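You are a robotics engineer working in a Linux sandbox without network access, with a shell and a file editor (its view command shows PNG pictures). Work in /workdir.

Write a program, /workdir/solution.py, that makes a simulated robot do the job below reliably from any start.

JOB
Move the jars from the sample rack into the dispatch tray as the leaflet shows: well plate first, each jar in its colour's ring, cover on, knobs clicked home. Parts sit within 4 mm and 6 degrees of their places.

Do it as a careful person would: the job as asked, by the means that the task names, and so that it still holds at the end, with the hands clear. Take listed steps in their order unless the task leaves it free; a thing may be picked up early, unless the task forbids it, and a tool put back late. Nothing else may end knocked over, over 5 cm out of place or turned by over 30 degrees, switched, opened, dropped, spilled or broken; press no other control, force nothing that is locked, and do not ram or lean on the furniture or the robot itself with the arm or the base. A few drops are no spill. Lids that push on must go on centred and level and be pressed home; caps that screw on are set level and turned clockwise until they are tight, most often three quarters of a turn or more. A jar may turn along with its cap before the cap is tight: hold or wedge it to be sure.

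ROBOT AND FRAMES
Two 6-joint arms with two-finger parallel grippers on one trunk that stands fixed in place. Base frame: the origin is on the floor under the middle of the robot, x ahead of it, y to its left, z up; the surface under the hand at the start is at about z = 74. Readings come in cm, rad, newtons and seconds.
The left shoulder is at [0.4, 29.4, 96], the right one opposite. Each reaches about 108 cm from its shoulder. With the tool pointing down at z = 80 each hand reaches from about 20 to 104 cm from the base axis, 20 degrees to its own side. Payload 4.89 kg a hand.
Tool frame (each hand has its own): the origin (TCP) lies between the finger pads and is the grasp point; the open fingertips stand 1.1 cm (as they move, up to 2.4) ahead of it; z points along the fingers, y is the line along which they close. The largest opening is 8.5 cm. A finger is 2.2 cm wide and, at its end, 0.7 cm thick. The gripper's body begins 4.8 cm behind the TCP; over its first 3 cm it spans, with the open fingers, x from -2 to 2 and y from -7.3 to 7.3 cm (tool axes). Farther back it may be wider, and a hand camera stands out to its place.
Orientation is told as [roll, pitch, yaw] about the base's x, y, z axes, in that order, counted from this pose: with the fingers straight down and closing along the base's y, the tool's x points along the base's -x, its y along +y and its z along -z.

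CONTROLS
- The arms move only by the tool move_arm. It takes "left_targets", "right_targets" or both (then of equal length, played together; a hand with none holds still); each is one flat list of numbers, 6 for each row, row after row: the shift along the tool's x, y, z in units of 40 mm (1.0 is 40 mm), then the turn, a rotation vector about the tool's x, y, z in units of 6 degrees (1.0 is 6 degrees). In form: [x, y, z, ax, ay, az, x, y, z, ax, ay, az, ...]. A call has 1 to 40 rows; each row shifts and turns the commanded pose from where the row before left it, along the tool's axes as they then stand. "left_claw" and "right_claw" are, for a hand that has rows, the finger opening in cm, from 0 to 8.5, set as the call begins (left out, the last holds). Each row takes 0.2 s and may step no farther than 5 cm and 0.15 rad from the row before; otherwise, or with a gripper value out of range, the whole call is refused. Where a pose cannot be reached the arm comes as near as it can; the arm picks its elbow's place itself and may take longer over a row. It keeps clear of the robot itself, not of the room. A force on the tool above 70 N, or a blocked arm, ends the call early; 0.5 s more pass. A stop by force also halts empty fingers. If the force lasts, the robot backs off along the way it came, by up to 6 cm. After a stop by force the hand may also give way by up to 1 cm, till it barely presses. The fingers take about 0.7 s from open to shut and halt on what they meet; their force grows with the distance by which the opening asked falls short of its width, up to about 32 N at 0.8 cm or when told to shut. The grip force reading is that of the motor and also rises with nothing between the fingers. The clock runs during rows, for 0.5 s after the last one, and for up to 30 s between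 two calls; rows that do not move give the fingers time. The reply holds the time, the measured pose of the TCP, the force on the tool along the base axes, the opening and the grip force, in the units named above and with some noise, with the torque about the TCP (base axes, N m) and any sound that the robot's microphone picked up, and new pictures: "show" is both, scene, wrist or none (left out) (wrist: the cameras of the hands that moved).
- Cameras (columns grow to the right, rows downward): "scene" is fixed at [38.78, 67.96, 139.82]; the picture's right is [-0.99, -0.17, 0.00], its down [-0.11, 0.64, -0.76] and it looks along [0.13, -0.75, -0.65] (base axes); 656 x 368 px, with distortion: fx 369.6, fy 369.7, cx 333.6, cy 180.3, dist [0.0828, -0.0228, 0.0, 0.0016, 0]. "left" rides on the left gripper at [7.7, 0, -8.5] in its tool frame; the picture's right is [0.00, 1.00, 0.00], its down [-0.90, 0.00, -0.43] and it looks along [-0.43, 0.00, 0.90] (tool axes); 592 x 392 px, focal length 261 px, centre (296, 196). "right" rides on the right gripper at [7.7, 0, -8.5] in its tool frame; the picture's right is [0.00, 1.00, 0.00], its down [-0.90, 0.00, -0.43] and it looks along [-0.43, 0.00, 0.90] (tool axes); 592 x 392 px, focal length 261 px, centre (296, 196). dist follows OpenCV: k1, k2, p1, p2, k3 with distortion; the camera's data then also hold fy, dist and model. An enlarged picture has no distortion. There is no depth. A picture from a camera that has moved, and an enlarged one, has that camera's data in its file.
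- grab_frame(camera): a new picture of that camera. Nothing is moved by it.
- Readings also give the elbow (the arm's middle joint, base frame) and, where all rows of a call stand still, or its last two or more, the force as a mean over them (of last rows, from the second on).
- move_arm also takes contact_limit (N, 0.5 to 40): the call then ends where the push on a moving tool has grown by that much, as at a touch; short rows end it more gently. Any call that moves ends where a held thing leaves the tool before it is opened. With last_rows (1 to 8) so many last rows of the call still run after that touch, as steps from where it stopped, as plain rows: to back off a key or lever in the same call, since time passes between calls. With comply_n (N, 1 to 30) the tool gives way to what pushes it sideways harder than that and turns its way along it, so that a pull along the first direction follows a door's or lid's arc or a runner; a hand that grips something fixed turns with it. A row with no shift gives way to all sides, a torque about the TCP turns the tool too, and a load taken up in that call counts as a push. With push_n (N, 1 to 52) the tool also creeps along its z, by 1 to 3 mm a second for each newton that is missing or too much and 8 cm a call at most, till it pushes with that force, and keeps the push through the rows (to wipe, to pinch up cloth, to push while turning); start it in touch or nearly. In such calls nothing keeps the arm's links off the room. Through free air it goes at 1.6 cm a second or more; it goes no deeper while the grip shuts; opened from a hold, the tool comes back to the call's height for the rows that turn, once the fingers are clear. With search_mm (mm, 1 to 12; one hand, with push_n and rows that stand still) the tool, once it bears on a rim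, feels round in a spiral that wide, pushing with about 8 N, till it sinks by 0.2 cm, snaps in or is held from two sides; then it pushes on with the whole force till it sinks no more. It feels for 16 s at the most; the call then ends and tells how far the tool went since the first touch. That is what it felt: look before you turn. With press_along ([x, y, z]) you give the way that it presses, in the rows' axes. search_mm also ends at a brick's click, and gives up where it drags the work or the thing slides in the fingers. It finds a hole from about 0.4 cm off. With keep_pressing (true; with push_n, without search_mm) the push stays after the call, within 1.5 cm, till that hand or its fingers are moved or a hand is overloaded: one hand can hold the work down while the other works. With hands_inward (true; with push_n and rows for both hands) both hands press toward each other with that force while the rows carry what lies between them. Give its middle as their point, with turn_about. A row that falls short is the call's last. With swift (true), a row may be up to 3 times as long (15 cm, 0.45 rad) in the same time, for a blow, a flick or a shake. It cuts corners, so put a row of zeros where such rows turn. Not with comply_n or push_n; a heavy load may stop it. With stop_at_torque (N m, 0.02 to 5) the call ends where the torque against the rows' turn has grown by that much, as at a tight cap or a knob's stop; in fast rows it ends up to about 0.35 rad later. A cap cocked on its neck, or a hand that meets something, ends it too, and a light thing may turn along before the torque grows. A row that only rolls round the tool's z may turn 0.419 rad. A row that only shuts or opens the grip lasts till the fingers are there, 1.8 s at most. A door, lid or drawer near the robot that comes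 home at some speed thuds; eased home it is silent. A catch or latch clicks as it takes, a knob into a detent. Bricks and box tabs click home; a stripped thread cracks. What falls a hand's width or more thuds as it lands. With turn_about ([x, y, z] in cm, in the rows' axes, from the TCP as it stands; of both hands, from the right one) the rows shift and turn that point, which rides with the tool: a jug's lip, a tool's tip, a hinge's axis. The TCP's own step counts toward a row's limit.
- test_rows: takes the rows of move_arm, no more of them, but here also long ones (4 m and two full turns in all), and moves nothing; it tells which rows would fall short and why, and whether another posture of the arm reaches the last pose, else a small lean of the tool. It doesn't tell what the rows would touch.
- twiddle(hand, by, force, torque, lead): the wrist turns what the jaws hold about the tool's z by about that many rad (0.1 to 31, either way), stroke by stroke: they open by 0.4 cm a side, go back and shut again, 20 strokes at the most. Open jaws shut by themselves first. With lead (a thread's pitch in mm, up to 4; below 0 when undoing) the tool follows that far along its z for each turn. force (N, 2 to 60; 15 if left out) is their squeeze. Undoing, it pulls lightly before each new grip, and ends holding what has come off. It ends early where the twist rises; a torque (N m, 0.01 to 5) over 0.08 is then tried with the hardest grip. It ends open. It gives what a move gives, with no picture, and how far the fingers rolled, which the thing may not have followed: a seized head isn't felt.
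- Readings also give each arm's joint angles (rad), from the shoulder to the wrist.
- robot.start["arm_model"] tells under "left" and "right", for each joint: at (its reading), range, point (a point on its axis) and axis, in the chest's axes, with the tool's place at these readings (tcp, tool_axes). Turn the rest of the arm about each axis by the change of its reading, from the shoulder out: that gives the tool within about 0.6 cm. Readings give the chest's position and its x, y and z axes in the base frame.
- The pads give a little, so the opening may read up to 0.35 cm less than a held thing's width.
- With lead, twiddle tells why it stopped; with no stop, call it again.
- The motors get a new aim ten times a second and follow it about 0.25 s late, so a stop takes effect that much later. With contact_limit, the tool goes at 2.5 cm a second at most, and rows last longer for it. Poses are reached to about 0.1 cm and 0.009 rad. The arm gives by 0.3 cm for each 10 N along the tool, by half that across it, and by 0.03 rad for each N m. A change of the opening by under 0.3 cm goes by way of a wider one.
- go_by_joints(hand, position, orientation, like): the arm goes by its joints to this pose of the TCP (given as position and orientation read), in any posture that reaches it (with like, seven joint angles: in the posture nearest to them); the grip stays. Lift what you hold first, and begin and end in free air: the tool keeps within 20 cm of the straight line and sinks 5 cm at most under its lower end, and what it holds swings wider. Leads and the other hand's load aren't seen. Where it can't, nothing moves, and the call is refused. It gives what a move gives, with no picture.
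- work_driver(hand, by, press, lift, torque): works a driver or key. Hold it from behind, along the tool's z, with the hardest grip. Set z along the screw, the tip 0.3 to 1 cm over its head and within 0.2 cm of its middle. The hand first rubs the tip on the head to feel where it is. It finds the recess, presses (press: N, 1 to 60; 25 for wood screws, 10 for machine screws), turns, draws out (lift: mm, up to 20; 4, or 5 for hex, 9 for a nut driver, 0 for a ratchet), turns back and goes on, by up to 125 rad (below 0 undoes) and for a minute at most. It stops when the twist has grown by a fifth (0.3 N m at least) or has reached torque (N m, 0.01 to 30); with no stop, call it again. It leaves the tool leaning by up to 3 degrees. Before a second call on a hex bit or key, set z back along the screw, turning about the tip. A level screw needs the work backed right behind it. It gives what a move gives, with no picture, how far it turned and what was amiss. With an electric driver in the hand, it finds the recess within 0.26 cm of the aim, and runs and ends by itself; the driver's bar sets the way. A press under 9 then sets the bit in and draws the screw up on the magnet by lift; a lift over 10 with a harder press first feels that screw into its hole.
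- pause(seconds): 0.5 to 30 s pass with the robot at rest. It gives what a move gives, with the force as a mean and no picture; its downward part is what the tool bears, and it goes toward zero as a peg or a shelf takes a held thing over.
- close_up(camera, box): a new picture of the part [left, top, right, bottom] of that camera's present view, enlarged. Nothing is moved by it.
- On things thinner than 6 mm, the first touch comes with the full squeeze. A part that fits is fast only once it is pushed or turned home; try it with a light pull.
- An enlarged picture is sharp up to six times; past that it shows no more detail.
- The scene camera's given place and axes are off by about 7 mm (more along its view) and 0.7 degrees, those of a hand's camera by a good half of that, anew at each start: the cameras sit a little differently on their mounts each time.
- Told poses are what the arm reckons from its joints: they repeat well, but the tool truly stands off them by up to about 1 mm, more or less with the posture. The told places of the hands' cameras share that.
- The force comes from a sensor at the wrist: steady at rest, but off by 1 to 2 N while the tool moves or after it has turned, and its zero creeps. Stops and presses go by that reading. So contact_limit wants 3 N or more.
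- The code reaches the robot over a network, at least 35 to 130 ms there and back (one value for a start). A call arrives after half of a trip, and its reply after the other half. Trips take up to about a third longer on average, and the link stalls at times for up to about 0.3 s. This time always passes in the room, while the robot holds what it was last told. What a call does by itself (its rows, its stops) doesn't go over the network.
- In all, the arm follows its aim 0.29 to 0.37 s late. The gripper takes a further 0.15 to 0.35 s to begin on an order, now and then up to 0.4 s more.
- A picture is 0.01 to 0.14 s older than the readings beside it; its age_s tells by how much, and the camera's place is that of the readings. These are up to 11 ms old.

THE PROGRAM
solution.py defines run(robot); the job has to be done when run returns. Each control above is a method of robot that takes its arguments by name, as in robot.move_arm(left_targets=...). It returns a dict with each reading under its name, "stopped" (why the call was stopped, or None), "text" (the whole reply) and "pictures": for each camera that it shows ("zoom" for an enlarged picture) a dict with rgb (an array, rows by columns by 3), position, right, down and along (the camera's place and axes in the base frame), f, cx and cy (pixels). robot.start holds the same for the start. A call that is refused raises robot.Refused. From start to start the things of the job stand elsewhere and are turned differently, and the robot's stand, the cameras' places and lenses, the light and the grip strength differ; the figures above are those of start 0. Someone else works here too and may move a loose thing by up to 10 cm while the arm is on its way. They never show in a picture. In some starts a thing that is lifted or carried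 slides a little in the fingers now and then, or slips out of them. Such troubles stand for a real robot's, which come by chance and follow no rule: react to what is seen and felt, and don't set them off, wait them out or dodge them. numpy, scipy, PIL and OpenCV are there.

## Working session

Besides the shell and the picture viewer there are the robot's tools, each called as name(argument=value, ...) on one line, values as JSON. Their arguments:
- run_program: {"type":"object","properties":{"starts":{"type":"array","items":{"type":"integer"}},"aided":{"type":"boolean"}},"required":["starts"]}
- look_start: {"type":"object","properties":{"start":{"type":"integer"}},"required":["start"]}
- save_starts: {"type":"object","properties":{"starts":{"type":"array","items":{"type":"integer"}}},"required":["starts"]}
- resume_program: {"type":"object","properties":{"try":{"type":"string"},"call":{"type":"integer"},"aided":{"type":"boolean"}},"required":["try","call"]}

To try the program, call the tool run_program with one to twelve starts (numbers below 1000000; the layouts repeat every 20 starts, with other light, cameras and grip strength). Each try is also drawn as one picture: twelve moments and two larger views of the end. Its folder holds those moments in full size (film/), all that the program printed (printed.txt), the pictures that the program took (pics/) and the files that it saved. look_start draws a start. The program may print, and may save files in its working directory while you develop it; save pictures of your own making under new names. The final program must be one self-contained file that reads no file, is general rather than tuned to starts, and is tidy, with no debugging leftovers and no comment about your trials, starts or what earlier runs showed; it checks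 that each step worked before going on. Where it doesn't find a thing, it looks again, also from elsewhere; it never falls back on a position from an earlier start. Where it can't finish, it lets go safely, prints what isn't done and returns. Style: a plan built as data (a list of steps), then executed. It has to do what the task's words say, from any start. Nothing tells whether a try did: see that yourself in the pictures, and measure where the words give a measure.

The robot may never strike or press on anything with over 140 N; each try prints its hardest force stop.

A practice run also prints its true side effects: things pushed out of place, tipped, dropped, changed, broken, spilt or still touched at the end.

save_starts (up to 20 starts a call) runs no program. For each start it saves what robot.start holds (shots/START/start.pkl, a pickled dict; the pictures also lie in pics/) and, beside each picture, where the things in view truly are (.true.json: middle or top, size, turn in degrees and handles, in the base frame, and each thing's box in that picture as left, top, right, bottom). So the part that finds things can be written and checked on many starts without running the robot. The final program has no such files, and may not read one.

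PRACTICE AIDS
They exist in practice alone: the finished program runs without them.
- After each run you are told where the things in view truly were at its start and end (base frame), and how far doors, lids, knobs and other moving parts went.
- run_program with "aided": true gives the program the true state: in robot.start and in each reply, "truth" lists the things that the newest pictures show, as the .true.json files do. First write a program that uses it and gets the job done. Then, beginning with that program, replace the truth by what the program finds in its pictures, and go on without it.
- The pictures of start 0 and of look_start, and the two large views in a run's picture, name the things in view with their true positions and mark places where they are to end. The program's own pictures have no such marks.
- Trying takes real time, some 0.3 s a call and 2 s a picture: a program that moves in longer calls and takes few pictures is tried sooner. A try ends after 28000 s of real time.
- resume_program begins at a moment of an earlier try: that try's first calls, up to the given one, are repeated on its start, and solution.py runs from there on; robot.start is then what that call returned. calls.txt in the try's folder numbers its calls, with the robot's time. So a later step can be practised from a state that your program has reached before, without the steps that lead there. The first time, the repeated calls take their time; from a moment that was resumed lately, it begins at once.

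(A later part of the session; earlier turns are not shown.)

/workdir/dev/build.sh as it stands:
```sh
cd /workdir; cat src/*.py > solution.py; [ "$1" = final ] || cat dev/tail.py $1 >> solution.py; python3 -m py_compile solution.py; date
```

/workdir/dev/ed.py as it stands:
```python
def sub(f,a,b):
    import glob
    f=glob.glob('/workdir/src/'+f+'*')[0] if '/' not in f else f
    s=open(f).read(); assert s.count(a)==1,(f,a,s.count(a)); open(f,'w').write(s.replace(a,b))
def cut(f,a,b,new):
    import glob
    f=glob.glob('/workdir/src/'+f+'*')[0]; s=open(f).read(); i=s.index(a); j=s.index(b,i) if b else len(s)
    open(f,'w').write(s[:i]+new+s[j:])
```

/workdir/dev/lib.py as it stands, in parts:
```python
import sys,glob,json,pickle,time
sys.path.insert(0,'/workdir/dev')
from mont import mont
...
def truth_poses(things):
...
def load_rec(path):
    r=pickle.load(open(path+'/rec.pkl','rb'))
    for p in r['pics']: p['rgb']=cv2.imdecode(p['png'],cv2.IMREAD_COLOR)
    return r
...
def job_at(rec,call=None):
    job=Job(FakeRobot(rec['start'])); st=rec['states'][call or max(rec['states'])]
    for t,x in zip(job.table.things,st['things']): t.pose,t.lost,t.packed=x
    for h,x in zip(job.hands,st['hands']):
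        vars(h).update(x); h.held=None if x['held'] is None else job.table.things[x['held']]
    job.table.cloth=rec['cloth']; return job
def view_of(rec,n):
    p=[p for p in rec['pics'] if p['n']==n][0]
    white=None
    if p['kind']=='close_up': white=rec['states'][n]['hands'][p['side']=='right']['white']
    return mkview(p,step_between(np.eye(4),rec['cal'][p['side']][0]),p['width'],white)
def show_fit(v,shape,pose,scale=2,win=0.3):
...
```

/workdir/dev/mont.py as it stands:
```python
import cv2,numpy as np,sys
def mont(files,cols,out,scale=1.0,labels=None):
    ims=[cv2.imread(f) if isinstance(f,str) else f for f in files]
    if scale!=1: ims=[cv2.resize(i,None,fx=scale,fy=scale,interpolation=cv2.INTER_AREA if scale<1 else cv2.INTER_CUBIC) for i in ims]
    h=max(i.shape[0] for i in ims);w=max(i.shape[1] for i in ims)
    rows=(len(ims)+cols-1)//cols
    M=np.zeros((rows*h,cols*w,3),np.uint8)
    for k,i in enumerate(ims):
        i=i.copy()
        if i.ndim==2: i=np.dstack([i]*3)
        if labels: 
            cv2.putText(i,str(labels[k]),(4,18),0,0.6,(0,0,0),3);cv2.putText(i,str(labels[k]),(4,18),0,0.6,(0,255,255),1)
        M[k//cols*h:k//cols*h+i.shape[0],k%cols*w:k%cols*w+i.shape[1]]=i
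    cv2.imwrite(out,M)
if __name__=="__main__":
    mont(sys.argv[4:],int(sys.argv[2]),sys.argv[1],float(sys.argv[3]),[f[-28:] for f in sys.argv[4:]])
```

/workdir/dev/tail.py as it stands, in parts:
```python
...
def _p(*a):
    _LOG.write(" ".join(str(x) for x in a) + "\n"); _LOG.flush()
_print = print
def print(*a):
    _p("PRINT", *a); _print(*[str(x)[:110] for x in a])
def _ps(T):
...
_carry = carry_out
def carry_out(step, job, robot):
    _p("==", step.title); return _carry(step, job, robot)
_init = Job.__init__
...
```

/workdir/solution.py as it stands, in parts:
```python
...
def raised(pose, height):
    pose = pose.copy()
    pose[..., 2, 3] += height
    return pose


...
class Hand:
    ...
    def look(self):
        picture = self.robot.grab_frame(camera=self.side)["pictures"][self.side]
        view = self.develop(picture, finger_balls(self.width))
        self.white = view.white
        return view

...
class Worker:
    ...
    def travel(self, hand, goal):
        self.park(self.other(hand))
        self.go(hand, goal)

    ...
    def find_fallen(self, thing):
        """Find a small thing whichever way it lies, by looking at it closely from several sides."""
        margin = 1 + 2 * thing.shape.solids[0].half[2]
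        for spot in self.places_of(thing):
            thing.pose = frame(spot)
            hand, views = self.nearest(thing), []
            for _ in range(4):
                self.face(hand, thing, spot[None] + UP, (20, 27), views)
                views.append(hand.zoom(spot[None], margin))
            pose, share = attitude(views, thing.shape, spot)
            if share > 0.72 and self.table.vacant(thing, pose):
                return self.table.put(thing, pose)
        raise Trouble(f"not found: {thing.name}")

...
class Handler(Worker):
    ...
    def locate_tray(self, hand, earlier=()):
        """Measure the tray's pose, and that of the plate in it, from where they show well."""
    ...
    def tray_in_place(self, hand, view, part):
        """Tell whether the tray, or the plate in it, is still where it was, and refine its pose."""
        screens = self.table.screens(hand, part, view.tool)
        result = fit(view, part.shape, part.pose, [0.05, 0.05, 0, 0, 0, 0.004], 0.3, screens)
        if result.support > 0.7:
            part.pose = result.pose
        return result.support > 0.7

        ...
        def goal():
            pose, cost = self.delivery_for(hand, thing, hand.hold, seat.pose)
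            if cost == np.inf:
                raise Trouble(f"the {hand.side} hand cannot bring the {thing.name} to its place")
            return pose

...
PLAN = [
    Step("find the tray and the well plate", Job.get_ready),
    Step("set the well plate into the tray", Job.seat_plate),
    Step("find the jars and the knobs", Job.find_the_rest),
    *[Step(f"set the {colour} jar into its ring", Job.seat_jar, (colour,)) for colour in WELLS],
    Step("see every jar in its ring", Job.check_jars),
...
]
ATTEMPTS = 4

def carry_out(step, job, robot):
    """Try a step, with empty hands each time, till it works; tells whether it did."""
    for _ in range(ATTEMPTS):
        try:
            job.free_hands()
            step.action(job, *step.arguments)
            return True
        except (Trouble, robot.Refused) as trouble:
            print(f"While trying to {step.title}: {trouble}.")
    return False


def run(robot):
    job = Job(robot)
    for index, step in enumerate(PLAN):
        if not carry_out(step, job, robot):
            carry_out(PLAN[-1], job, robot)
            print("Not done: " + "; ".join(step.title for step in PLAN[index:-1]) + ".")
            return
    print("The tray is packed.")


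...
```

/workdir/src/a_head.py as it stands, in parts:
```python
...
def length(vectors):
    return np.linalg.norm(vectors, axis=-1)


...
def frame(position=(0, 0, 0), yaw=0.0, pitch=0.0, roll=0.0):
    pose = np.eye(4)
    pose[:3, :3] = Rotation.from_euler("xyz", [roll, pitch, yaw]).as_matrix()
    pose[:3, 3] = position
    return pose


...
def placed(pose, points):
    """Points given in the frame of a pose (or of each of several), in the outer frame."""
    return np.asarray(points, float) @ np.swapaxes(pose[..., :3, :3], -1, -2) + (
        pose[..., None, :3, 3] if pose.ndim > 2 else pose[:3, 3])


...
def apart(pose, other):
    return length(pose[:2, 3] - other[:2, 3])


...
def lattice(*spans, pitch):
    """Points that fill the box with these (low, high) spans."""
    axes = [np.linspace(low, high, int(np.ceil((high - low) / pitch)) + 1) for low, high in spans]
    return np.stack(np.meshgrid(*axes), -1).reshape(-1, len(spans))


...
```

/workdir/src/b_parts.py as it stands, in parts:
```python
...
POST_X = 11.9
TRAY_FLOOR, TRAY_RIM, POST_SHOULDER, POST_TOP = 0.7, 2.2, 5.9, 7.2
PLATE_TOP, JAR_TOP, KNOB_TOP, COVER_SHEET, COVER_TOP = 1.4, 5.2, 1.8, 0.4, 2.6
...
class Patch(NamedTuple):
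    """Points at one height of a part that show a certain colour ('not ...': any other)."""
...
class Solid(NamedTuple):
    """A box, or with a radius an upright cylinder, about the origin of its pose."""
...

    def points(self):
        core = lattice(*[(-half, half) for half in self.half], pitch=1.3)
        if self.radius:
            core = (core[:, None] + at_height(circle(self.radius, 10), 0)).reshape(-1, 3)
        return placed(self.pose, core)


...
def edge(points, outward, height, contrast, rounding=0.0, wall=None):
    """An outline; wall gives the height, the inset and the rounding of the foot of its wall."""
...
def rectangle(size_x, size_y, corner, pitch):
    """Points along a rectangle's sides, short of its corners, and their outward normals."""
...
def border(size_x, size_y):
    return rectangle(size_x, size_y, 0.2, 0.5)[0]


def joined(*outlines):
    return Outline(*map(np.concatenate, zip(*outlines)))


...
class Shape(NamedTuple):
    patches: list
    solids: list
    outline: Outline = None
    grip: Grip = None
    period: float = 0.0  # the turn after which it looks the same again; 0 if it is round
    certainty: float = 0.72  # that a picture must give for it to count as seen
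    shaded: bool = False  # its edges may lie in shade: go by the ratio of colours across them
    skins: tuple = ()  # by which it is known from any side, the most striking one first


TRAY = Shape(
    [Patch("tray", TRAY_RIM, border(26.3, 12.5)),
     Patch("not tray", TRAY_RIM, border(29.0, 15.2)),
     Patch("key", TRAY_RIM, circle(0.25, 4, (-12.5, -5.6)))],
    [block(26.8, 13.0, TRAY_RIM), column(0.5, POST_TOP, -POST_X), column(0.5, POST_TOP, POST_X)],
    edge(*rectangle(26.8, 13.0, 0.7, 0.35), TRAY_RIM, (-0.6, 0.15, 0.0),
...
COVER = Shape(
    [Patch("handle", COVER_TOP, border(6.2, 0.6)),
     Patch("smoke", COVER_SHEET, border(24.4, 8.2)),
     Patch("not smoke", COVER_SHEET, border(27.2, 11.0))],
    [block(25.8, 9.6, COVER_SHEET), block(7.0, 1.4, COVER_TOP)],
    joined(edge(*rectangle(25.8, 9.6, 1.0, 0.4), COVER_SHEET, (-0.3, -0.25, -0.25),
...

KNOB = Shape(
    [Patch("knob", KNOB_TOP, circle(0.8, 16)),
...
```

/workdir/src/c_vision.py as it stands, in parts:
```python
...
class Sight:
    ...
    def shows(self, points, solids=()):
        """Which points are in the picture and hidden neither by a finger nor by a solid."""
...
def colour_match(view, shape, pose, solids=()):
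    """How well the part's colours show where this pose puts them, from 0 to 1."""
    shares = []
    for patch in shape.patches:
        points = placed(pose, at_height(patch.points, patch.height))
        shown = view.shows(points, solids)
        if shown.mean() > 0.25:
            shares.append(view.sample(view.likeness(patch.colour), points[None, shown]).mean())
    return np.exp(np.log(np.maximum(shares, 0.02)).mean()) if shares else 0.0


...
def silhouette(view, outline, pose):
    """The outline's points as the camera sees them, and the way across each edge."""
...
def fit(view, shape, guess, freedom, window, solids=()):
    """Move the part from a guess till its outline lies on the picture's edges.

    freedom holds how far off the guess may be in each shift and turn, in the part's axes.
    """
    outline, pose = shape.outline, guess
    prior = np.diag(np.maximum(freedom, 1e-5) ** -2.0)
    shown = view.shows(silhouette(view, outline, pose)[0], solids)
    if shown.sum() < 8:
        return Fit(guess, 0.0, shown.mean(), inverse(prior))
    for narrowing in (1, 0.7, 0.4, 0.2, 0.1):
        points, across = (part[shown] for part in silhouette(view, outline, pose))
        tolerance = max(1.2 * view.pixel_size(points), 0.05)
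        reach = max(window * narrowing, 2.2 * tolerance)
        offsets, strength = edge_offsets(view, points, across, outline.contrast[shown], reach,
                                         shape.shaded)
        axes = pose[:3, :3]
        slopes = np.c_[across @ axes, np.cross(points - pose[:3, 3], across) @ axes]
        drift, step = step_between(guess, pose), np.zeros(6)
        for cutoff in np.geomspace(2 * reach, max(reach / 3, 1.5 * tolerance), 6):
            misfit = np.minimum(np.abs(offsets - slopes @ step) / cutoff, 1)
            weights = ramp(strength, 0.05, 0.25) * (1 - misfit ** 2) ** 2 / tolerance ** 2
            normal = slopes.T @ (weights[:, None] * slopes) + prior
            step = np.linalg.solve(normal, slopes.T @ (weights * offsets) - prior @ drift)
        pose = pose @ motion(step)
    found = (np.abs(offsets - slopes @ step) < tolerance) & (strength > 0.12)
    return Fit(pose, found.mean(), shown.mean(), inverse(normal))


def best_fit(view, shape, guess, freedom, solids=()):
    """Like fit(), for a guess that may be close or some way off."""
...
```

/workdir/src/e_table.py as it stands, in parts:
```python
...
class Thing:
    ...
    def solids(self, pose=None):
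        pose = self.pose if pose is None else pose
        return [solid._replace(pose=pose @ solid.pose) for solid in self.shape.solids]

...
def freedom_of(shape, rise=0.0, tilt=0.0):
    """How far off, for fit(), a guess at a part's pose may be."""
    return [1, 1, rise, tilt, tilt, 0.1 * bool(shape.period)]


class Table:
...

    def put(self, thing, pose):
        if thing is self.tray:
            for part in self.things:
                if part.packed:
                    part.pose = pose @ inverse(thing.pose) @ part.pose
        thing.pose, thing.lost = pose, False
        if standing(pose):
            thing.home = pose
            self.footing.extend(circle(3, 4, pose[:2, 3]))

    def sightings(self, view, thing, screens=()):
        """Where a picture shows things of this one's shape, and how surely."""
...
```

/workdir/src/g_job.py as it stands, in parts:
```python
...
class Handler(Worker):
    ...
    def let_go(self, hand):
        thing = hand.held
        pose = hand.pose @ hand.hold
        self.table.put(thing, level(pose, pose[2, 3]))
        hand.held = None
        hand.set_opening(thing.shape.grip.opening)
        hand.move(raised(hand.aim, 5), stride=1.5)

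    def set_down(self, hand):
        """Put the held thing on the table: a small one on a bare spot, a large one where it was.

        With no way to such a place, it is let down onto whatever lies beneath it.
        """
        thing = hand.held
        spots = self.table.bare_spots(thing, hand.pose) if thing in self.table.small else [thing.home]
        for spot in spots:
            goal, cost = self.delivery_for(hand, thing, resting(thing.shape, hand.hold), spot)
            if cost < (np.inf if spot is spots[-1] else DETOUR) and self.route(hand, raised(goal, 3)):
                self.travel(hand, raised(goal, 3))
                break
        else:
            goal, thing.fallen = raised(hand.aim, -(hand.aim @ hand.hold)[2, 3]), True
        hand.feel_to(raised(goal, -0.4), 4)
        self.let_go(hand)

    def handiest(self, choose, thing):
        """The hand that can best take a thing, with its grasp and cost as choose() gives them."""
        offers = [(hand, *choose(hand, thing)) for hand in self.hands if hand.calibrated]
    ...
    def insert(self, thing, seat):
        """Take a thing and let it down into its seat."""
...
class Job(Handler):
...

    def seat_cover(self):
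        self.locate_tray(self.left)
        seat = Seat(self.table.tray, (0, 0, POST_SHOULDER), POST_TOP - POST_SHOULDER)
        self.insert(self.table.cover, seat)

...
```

View /workdir/view/a.png

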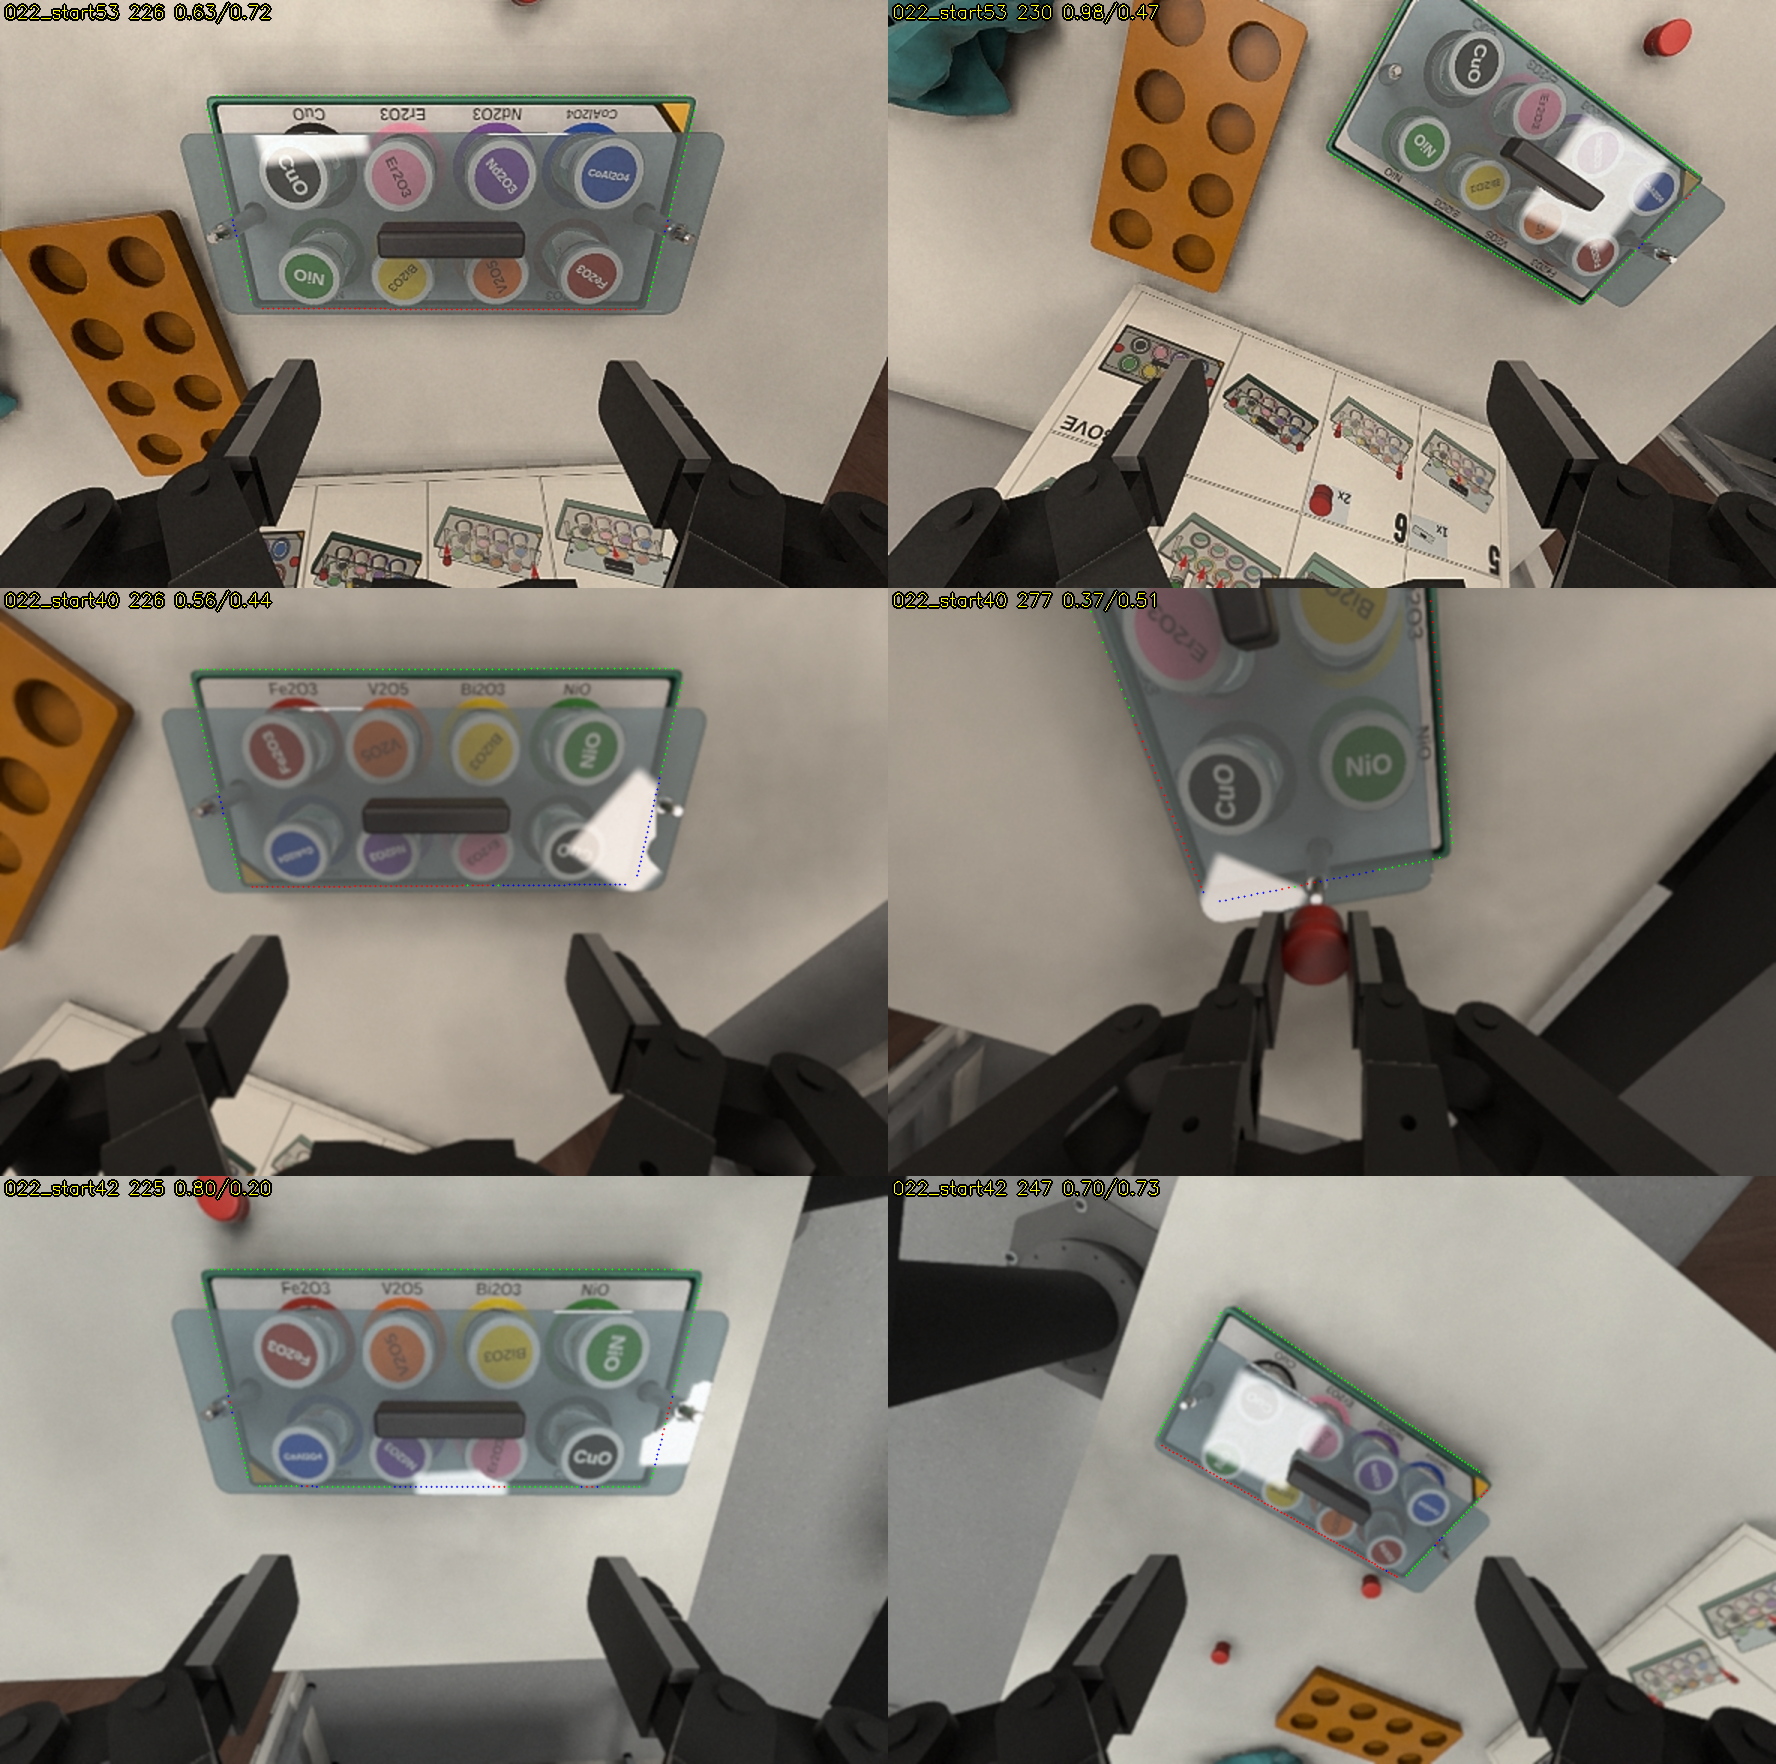

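```bash
cd /workdir && cp -r src /tmp/src_bak_022 && cat > /tmp/e1.py <<'EOF'
import sys; sys.path.insert(0,'/workdir/dev')
from ed import *
sub('b_', '''    def points(self):
        core = lattice(''', '''    def at(self, pose):
        return self._replace(pose=pose @ self.pose)

    def points(self):
        core = lattice(''')
sub('b_', '''    skins: tuple = ()  # by which it is known from any side, the most striking one first
''', '''    skins: tuple = ()  # by which it is known from any side, the most striking one first
    veils: tuple = ()  # solids of its own behind which its edges and colours cannot be trusted

    def screens(self, pose, solids):
        return [*solids, *(veil.at(pose) for veil in self.veils)]
''')
sub('b_', '''KNOB = Shape(''', '''CLOSED_TRAY = Shape(
    [*TRAY.patches[:2], Patch("handle", POST_SHOULDER + COVER_TOP, border(6.2, 0.6))],
    TRAY.solids,
    joined(TRAY.outline,
           edge(*rectangle(25.8, 9.6, 1.0, 0.6), POST_SHOULDER + COVER_SHEET, (-0.3, -0.25, -0.25),
                rounding=0.15, wall=(POST_SHOULDER, 0, 0.15))),
    period=np.pi, veils=(Solid(frame((0, 0, POST_SHOULDER - 0.7)), (13.9, 5.8, 0.3)),))

KNOB = Shape(''')
sub('c_', '''        shown = view.shows(points, solids)
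        if shown.mean() > 0.25:''', '''        shown = view.shows(points, shape.screens(pose, solids))
        if shown.mean() > 0.25:''')
sub('c_', '''    shown = view.shows(silhouette(view, outline, pose)[0], solids)''', '''    shown = view.shows(silhouette(view, outline, pose)[0], shape.screens(pose, solids))''')
sub('e_', '''        pose = self.pose if pose is None else pose
        return [solid._replace(pose=pose @ solid.pose) for solid in self.shape.solids]''', '''        return [solid.at(self.pose if pose is None else pose) for solid in self.shape.solids]''')
sub('e_', '''    def put(self, thing, pose):
''', '''    def put(self, thing, pose):
        if thing.shape is CLOSED_TRAY and pose[:3, 0] @ thing.pose[:3, 0] < 0:
            pose = pose @ frame(yaw=np.pi)  # its ends look alike
''')
sub('g_', '''        self.let_go(hand)
        if not thing.packed:''', '''        self.let_go(hand)
        if thing is self.table.cover:
            self.table.tray.shape = CLOSED_TRAY
        if not thing.packed:''')
sub('g_', '''    def seat_cover(self):
''', '''    def seat_cover(self):
        self.table.tray.shape = TRAY
''')
EOF
python3 /tmp/e1.py && cat > dev/k5.py <<'EOF'
"""closed tray: measure / tray_in_place / sightings in all pictures after the cover is on"""
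from lib import *
ims=[];lab=[]
for run in sys.argv[1:]:
    rec=load_rec('/workdir/runs/'+run); out=[]; bad=0
    for p in rec['pics']:
        tp=truth_poses(p['truth'])
        if 'cover' not in tp or 'tray' not in tp or abs(tp['cover'][0][2,3]-5.9)>0.1 or p['held']=='cover' or p['kind']=='close_up': continue
        kind='L' if 'locate_tray' in p['by'] and 'find' not in p['by'] else 'u' if p['by'][-2]=='line_up' else 'F' if 'find' in p['by'] and 'overview' not in p['by'] and 'locate_tray' in p['by'] else None
        if not kind or len(out)>13: continue
        v=view_of(rec,p['n']); job=job_at(rec,p['n']-1); h=getattr(job,p['side']); T=job.table; T.tray.shape=CLOSED_TRAY
        true=tp['tray'][0]; sc=T.screens(h,T.tray,v.tool)
        def err(P): return max(length((placed(P,[(e*POST_X,0,0)])-placed(true,[(e*POST_X,0,0)]))[0,:2]) for e in (-1,1))
        if kind=='F':
            s=T.sightings(v,T.tray,sc); out.append('F %s'%['%.2f'%apart(x.pose,true) for x in s]); continue
        if kind=='L': r=best_fit(v,CLOSED_TRAY,T.tray.pose,freedom_of(TRAY),sc); r0=best_fit(v,TRAY,T.tray.pose,freedom_of(TRAY),sc)
        else: r=fit(v,CLOSED_TRAY,T.tray.pose,[0.05,0.05,0,0,0,0.004],0.3,sc); r0=fit(v,TRAY,T.tray.pose,[0.05,0.05,0,0,0,0.004],0.3,sc)
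        cm=colour_match(v,CLOSED_TRAY,r.pose,sc)
        out.append('%s %.2f/%.2f e%.2f(%.2f)'%(kind,r.support,cm,err(r.pose),err(r0.pose)))
        if kind=='L':
            c=best_fit(v,COVER,r.pose@frame((0,0,POST_SHOULDER)),freedom_of(COVER),sc); out[-1]+=' cov %.2f/%.2f'%(c.support,colour_match(v,COVER,c.pose,sc))
        if (r.support<0.8 or cm<0.8 and kind=='L') and bad<2:
            bad+=1; ims.append(show_fit(v,CLOSED_TRAY,r.pose,2,0.15)[0]); lab.append('%s %d %.2f/%.2f'%(run,p['n'],r.support,cm))
    print(run,' | '.join(out))
if ims: mont(ims[:6],2,'/workdir/view/a.png',0.7,lab)
EOF
cd dev && python3 k5.py $(cd ../runs; ls -d 021* 022* 016*)
```

```text
016_start1 
016_start12 
016_start2 
016_start20 
016_start7 
016_start9 
021_start21 L 0.83/0.98 e0.31(0.21) cov 0.83/0.98 | u 0.86/1.00 e0.31(0.20) | u 0.91/1.00 e0.31(0.26) | u 0.93/1.00 e0.31(0.27) | u 0.91/1.00 e0.32(0.27) | u 0.90/1.00 e0.31(0.27)
021_start27 L 0.85/0.98 e0.10(0.09) cov 0.85/0.97 | u 0.85/0.96 e0.15(0.15) | u 0.96/0.98 e0.14(0.13)
021_start29 L 0.92/0.87 e0.16(0.20) cov 0.91/0.87 | u 0.72/1.00 e0.17(0.20) | u 0.65/1.00 e0.22(0.24)
021_start32 L 0.86/0.98 e0.20(0.14) cov 0.79/0.97 | u 0.86/1.00 e0.19(0.17) | u 0.55/1.00 e0.38(0.18)
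022_start40 L 0.81/1.00 e0.15(0.12) cov 0.84/0.96 | F ['0.12', '0.11'] | L 0.89/0.86 e0.28(0.21) cov 0.85/0.75 | u 0.85/0.99 e0.18(0.16) | u 0.70/0.00 e0.20(0.11) | L 0.79/1.00 e0.17(0.14) cov 0.85/0.94 | F ['0.04', '0.04'] | u 0.92/1.00 e0.24(0.13)
022_start42 L 0.84/0.99 e0.26(0.19) cov 0.83/0.95 | F ['0.18'] | L 0.91/0.94 e0.29(0.22) cov 0.87/0.97 | u 0.59/0.77 e0.22(0.18) | u 0.86/1.00 e0.23(0.22)
022_start51 L 0.85/1.00 e0.13(0.11) cov 0.84/0.98 | u 0.74/1.00 e0.07(0.05) | u 0.57/1.00 e0.07(0.08)
022_start53 L 0.91/1.00 e0.28(0.27) cov 0.91/0.97 | L 0.67/0.53 e0.42(0.30) cov 0.49/0.46 | L 0.76/0.92 e0.26(0.22) cov 0.65/0.82 | F ['0.23', '0.89'] | L 0.88/0.98 e0.30(0.54) cov 0.84/0.96 | F ['0.15', '0.66'] | L 0.91/0.99 e0.24(0.21) cov 0.90/0.97 | F ['0.22', '1.20'] | L 0.87/1.00 e0.33(0.31) cov 0.86/0.98 | F ['0.20'] | L 0.72/0.89 e0.21(0.21) cov 0.75/0.87 | F ['0.22', '0.86'] | L 0.85/0.91 e0.30(0.33) cov 0.80/0.88 | F ['0.17', '0.17']
022_start54 L 0.92/0.98 e0.24(0.19) cov 0.92/0.98 | u 0.93/1.00 e0.25(0.16) | u 0.87/1.00 e0.26(0.19)
022_start55 L 0.85/0.98 e0.07(0.05) cov 0.86/0.98 | u 0.86/1.00 e0.06(0.05) | u 0.46/1.00 e0.06(0.09)
022_start56 L 0.85/0.98 e0.08(0.05) cov 0.87/0.98 | u 0.90/1.00 e0.08(0.02) | u 0.52/1.00 e0.30(0.17) | u 0.72/0.85 e0.14(0.14)
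022_start57 L 0.83/0.98 e0.12(0.09) cov 0.86/0.99 | u 0.87/1.00 e0.12(0.14) | u 0.75/0.61 e0.12(0.06)
```

View /workdir/view/a.png

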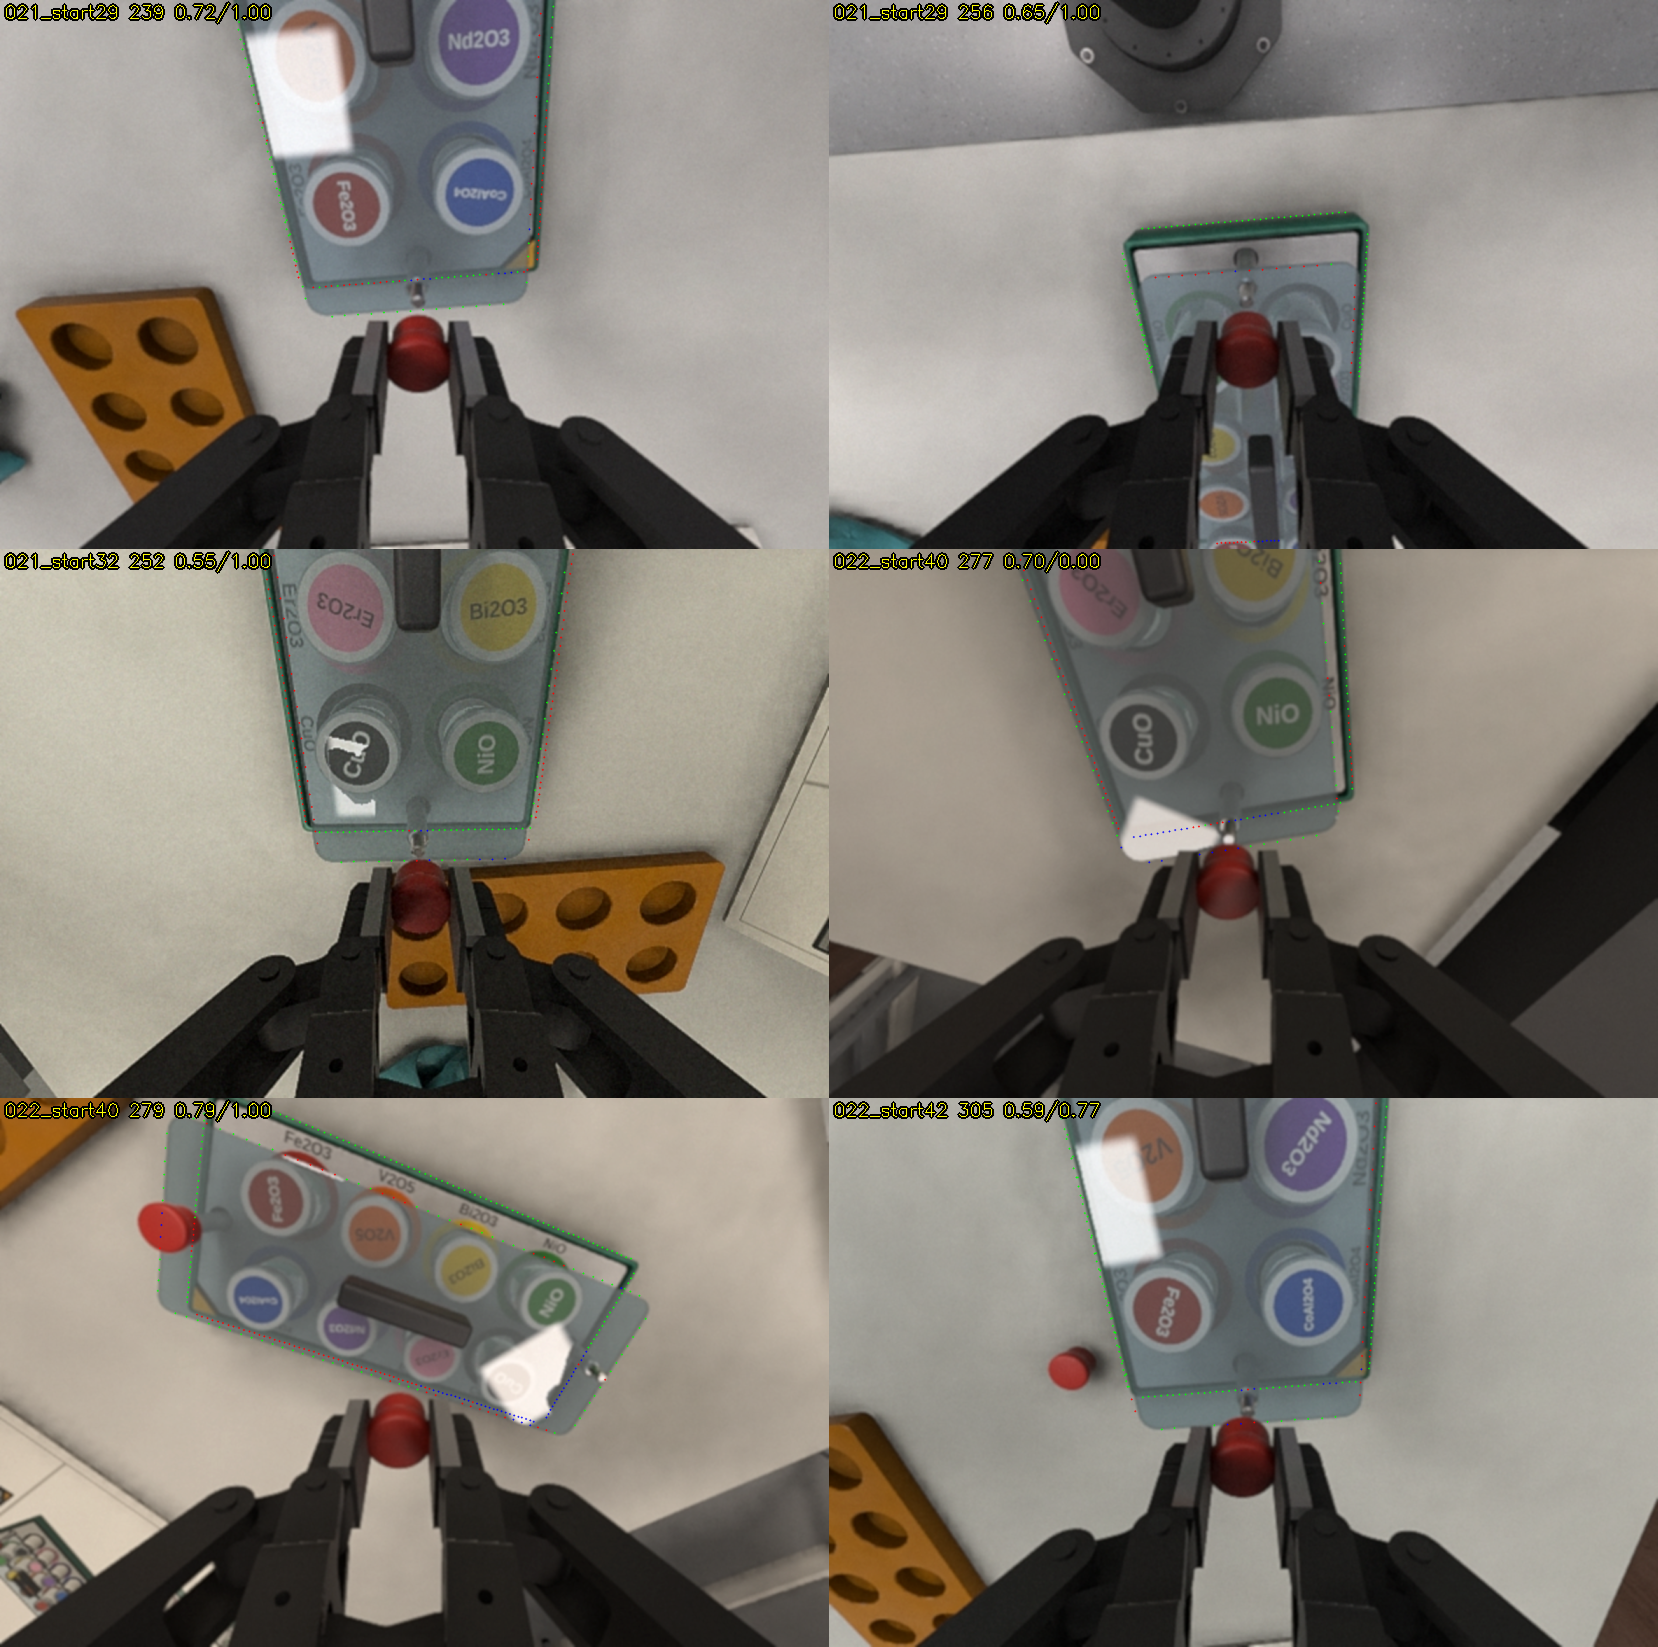

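```bash
cd /workdir && cat > /tmp/e2.py <<'EOF'
import sys; sys.path.insert(0,'/workdir/dev')
from ed import *
cut('b_', 'CLOSED_TRAY = Shape(', 'KNOB = Shape(', '''# The rim shows through the cover, but not in its own colour, nor beside the cover's edge.
CLOSED_TRAY = TRAY._replace(
    patches=[Patch("not tray", TRAY_RIM, border(29.0, 15.2)),
             *[patch._replace(height=POST_SHOULDER + patch.height) for patch in COVER.patches]],
    veils=[Solid(frame((side * x, side * y, POST_SHOULDER + 0.2)), (half_x, half_y, 0.2))
           for x, y, half_x, half_y in ((0, 4.4, 12.8, 0.3), (12.5, 0, 0.3, 4.7)) for side in (-1, 1)],
    period=np.pi, certainty=0.55)

''')
EOF
python3 /tmp/e2.py; cd dev && python3 k5.py $(cd ../runs; ls -d 021* 022*)
```

```text
021_start21 L 0.94/0.97 e0.21(0.21) cov 0.83/0.98 | u 0.93/0.95 e0.20(0.20) | u 0.94/0.97 e0.26(0.26) | u 0.91/0.97 e0.27(0.27) | u 0.91/0.97 e0.27(0.27) | u 0.90/0.96 e0.27(0.27)
021_start27 L 0.94/0.99 e0.10(0.09) cov 0.85/0.97 | u 0.97/0.96 e0.15(0.15) | u 0.86/0.99 e0.14(0.13)
021_start29 L 0.95/0.91 e0.20(0.20) cov 0.91/0.87 | u 0.91/0.97 e0.20(0.20) | u 0.95/0.99 e0.24(0.24)
021_start32 L 0.95/0.98 e0.14(0.14) cov 0.79/0.97 | u 0.98/0.96 e0.17(0.17) | u 0.98/0.99 e0.17(0.18)
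022_start40 L 0.83/0.97 e0.12(0.12) cov 0.84/0.96 | F ['0.25', '0.25'] | L 0.98/0.83 e0.21(0.21) cov 0.85/0.75 | u 0.97/0.92 e0.16(0.16) | u 0.65/0.98 e0.11(0.11) | L 0.82/0.96 e0.14(0.14) cov 0.86/0.94 | F ['0.07', '0.04'] | u 0.95/0.96 e0.13(0.13)
022_start42 L 0.88/0.96 e0.18(0.19) cov 0.83/0.95 | F ['0.11', '0.54'] | L 0.96/0.95 e0.25(0.22) cov 0.87/0.97 | u 0.97/0.88 e0.17(0.18) | u 0.99/0.98 e0.22(0.22)
022_start51 L 0.96/0.98 e0.12(0.11) cov 0.84/0.98 | u 1.00/0.94 e0.06(0.05) | u 0.89/0.99 e0.08(0.08)
022_start53 L 0.95/0.97 e0.27(0.27) cov 0.91/0.97 | L 0.98/0.56 e0.30(0.30) cov 0.48/0.45 | L 0.98/0.85 e0.22(0.22) cov 0.66/0.82 | F ['0.22', '0.22'] | L 0.96/0.96 e0.29(0.54) cov 0.84/0.96 | F ['0.22', '0.25'] | L 0.96/0.97 e0.21(0.21) cov 0.90/0.97 | F ['0.21', '1.49'] | L 0.93/0.98 e0.31(0.31) cov 0.86/0.98 | F ['0.19', '1.02'] | L 0.98/0.89 e0.21(0.21) cov 0.74/0.87 | F ['0.22', '1.19'] | L 0.96/0.91 e0.32(0.33) cov 0.80/0.88 | F ['0.16', '0.16']
022_start54 L 0.96/0.99 e0.19(0.19) cov 0.92/0.98 | u 0.90/0.98 e0.16(0.16) | u 0.99/0.94 e0.20(0.19)
022_start55 L 0.95/0.98 e0.06(0.05) cov 0.86/0.98 | u 0.93/0.97 e0.05(0.05) | u 0.88/0.99 e0.09(0.09)
022_start56 L 0.94/0.99 e0.06(0.05) cov 0.87/0.98 | u 1.00/0.83 e0.03(0.02) | u 0.96/0.99 e0.17(0.17) | u 0.94/0.86 e0.14(0.14)
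022_start57 L 0.96/0.98 e0.08(0.09) cov 0.86/0.99 | u 0.62/0.99 e0.11(0.14) | u 0.93/0.72 e0.06(0.06)
```

```bash
cd /workdir && cat > /tmp/e3.py <<'EOF'
import sys; sys.path.insert(0,'/workdir/dev')
from ed import *
sub('b_','period=np.pi, certainty=0.55)','period=np.pi, certainty=0.6)')
sub('g_','''        for _ in range(4):
            planned = goal()
            self.travel(hand, raised(planned, rise) @ aside)
            if not self.tray_in_place(hand, hand.look(), seat.base):
                self.locate_tray(hand)
                continue
''','''        for attempt in range(4):
            planned = goal()
            self.travel(hand, raised(planned, rise) @ aside)
            if not self.tray_in_place(hand, hand.look(), seat.base) and attempt < 2:
                self.locate_tray(hand)
                continue
''')
sub('h_','ATTEMPTS = 4','ATTEMPTS = 6')
sub('h_','''def carry_out(step, job, robot):''','''def carry_out(step, job):''')
sub('h_','''        except (Trouble, robot.Refused) as trouble:''','''        except Exception as trouble:  # whatever it is, the hands must still let go safely''')
sub('h_','if not carry_out(step, job, robot):','if not carry_out(step, job):')
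sub('h_','carry_out(PLAN[-1], job, robot)','carry_out(PLAN[-1], job)')
sub('/workdir/dev/tail.py','''def carry_out(step, job, robot):
    _p("==", step.title); return _carry(step, job, robot)''','''def carry_out(step, job):
    _p("==", step.title); return _carry(step, job)''')
sub('/workdir/dev/tail.py','''    _p("PRINT", *a); _print''','''    if "Trouble" not in _tb.format_exc() and "NoneType: None" not in _tb.format_exc(): _p(_tb.format_exc()); _print("UNEXPECTED")
    _p("PRINT", *a); _print''')
EOF
python3 /tmp/e3.py; bash dev/build.sh final; awk 'length>100{print FILENAME": "FNR": "length": "$0}' src/*.py; python3 -m pyflakes solution.py 2>&1 | head; python3 -m pycodestyle --version
```

```text
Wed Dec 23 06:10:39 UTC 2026
src/b_parts.py: 114: 106:             normals.append(at_height(run[1] * around, -run[0]) * 2 * np.pi * radius / count / len(around))
src/b_parts.py: 121: 101:     return Patch(colour, up * np.sin(LEAFLET_SLOPE), lattice((left, right), (back, back), pitch=0.5))
src/b_parts.py: 183: 103:            for x, y, half_x, half_y in ((0, 4.4, 12.8, 0.3), (12.5, 0, 0.3, 4.7)) for side in (-1, 1)],
src/c_vision.py: 8: 102:         "icon": (-12, 11, 0.45, 0.3), "tray": (138, 176, 0.25, 0.15), "cloth": (178, 206, 0.28, 0.08),
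src/c_vision.py: 58: 101:         return self.lens.centre + self.lens.focal * local[..., :2] / np.maximum(local[..., 2:], 1e-3)
src/c_vision.py: 70: 101:         shown &= (length(balls - along[..., None] * rays[:, None]) > self.fingers[:, 3] + 0.1).all(1)
src/c_vision.py: 184: 101:         places, finer, angles = scan(view, shape, grid[best], 0.4 if small else 1.5, 0.1, near, base)
src/c_vision.py: 228: 106:     merit = (slope_of(np.log(colours + 0.1)) if by_ratio else slope) * (1 - 0.4 * (ticks / ticks[0]) ** 2)
src/c_vision.py: 297: 107:     thick = cv2.morphologyEx(view.likeness(colour) * view.unobstructed, cv2.MORPH_OPEN, disc(0.45 * scale))
src/c_vision.py: 336: 106:             trials = poses[:, None] @ pivot @ motion(np.r_[0 * steps[:1], steps, -steps]) @ inverse(pivot)
src/d_hand.py: 22: 102:     rows += [(*(joint + share * (knuckle - joint)), 1.1, (-0.7, 0.7)) for share in (0, 0.33, 0.67, 1)]
src/d_hand.py: 161: 107:         reply = self.send([self.aim] * 3, push_n=force, press_along=(-self.aim[2, :3]).tolist(), **options)
src/d_hand.py: 188: 103:         return Sight(self.lens, tool @ CAMERA_MOUNT @ self.mount_error, tool, finger_balls(self.width))
src/e_table.py: 96: 103:             points = np.concatenate([at_height(patch.points, patch.height) for patch in shape.patches])
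src/f_job.py: 99: 104:         """Clear poses that aim the camera at landmarks, best first, and how many of them each shows."""
src/f_job.py: 103: 102:         for turn, tilt, aim, height in product(range(12), (0, -0.35, 0.3), range(len(aims)), heights):
src/f_job.py: 173: 102:         """Spots where a small thing's colour shows: round its last place, then all over the table."""
src/f_job.py: 225: 102:             poses = np.array([frame(pivot + aside * roomward + height * UP, yaw + turn) @ FINGERS_DOWN
src/f_job.py: 228: 106:             if posture.slack.min() > 0.5 and self.table.room(hand.balls(poses, hand.width), []).min() > 2:
src/g_job.py: 15: 101:     """The table's pose in the tool's frame once a held part is down, as upright as it can be put."""
src/g_job.py: 107: 103:                 hand.move(raised(grasp, rise), frame((grip.depth + 1) * pose[:3, 2]) @ grasp, stride=2)
src/g_job.py: 160: 102:         spots = self.table.bare_spots(thing, hand.pose) if thing in self.table.small else [thing.home]
src/g_job.py: 163: 102:             if cost < (np.inf if spot is spots[-1] else DETOUR) and self.route(hand, raised(goal, 3)):
src/g_job.py: 181: 103:                   and not (other.packed and self.table.cover.packed) and apart(other.pose, middle) < 9]
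src/g_job.py: 293: 103:         hand.move(raised(goal, hand.pose[2, 3] - goal[2, 3]), raised(goal, seat.entry + 0.6), stride=2)
src/g_job.py: 309: 101:         """Make sure, from other sides if this view does not show it, that a thing is in its seat."""
src/g_job.py: 334: 106:         self.overviews[hand] = [hand.develop(view.picture, view.fingers) for view in self.overviews[hand]]
src/g_job.py: 335: 109:         table.take_stock(self.overviews[hand], [thing for thing in table.things if thing is not table.plate])
src/g_job.py: 339: 103:         self.insert(self.table.plate, Seat(self.table.tray, (0, 0, TRAY_FLOOR), POST_TOP - TRAY_FLOOR))
python3.13: No module named pyflakes
python3.13: No module named pycodestyle
```

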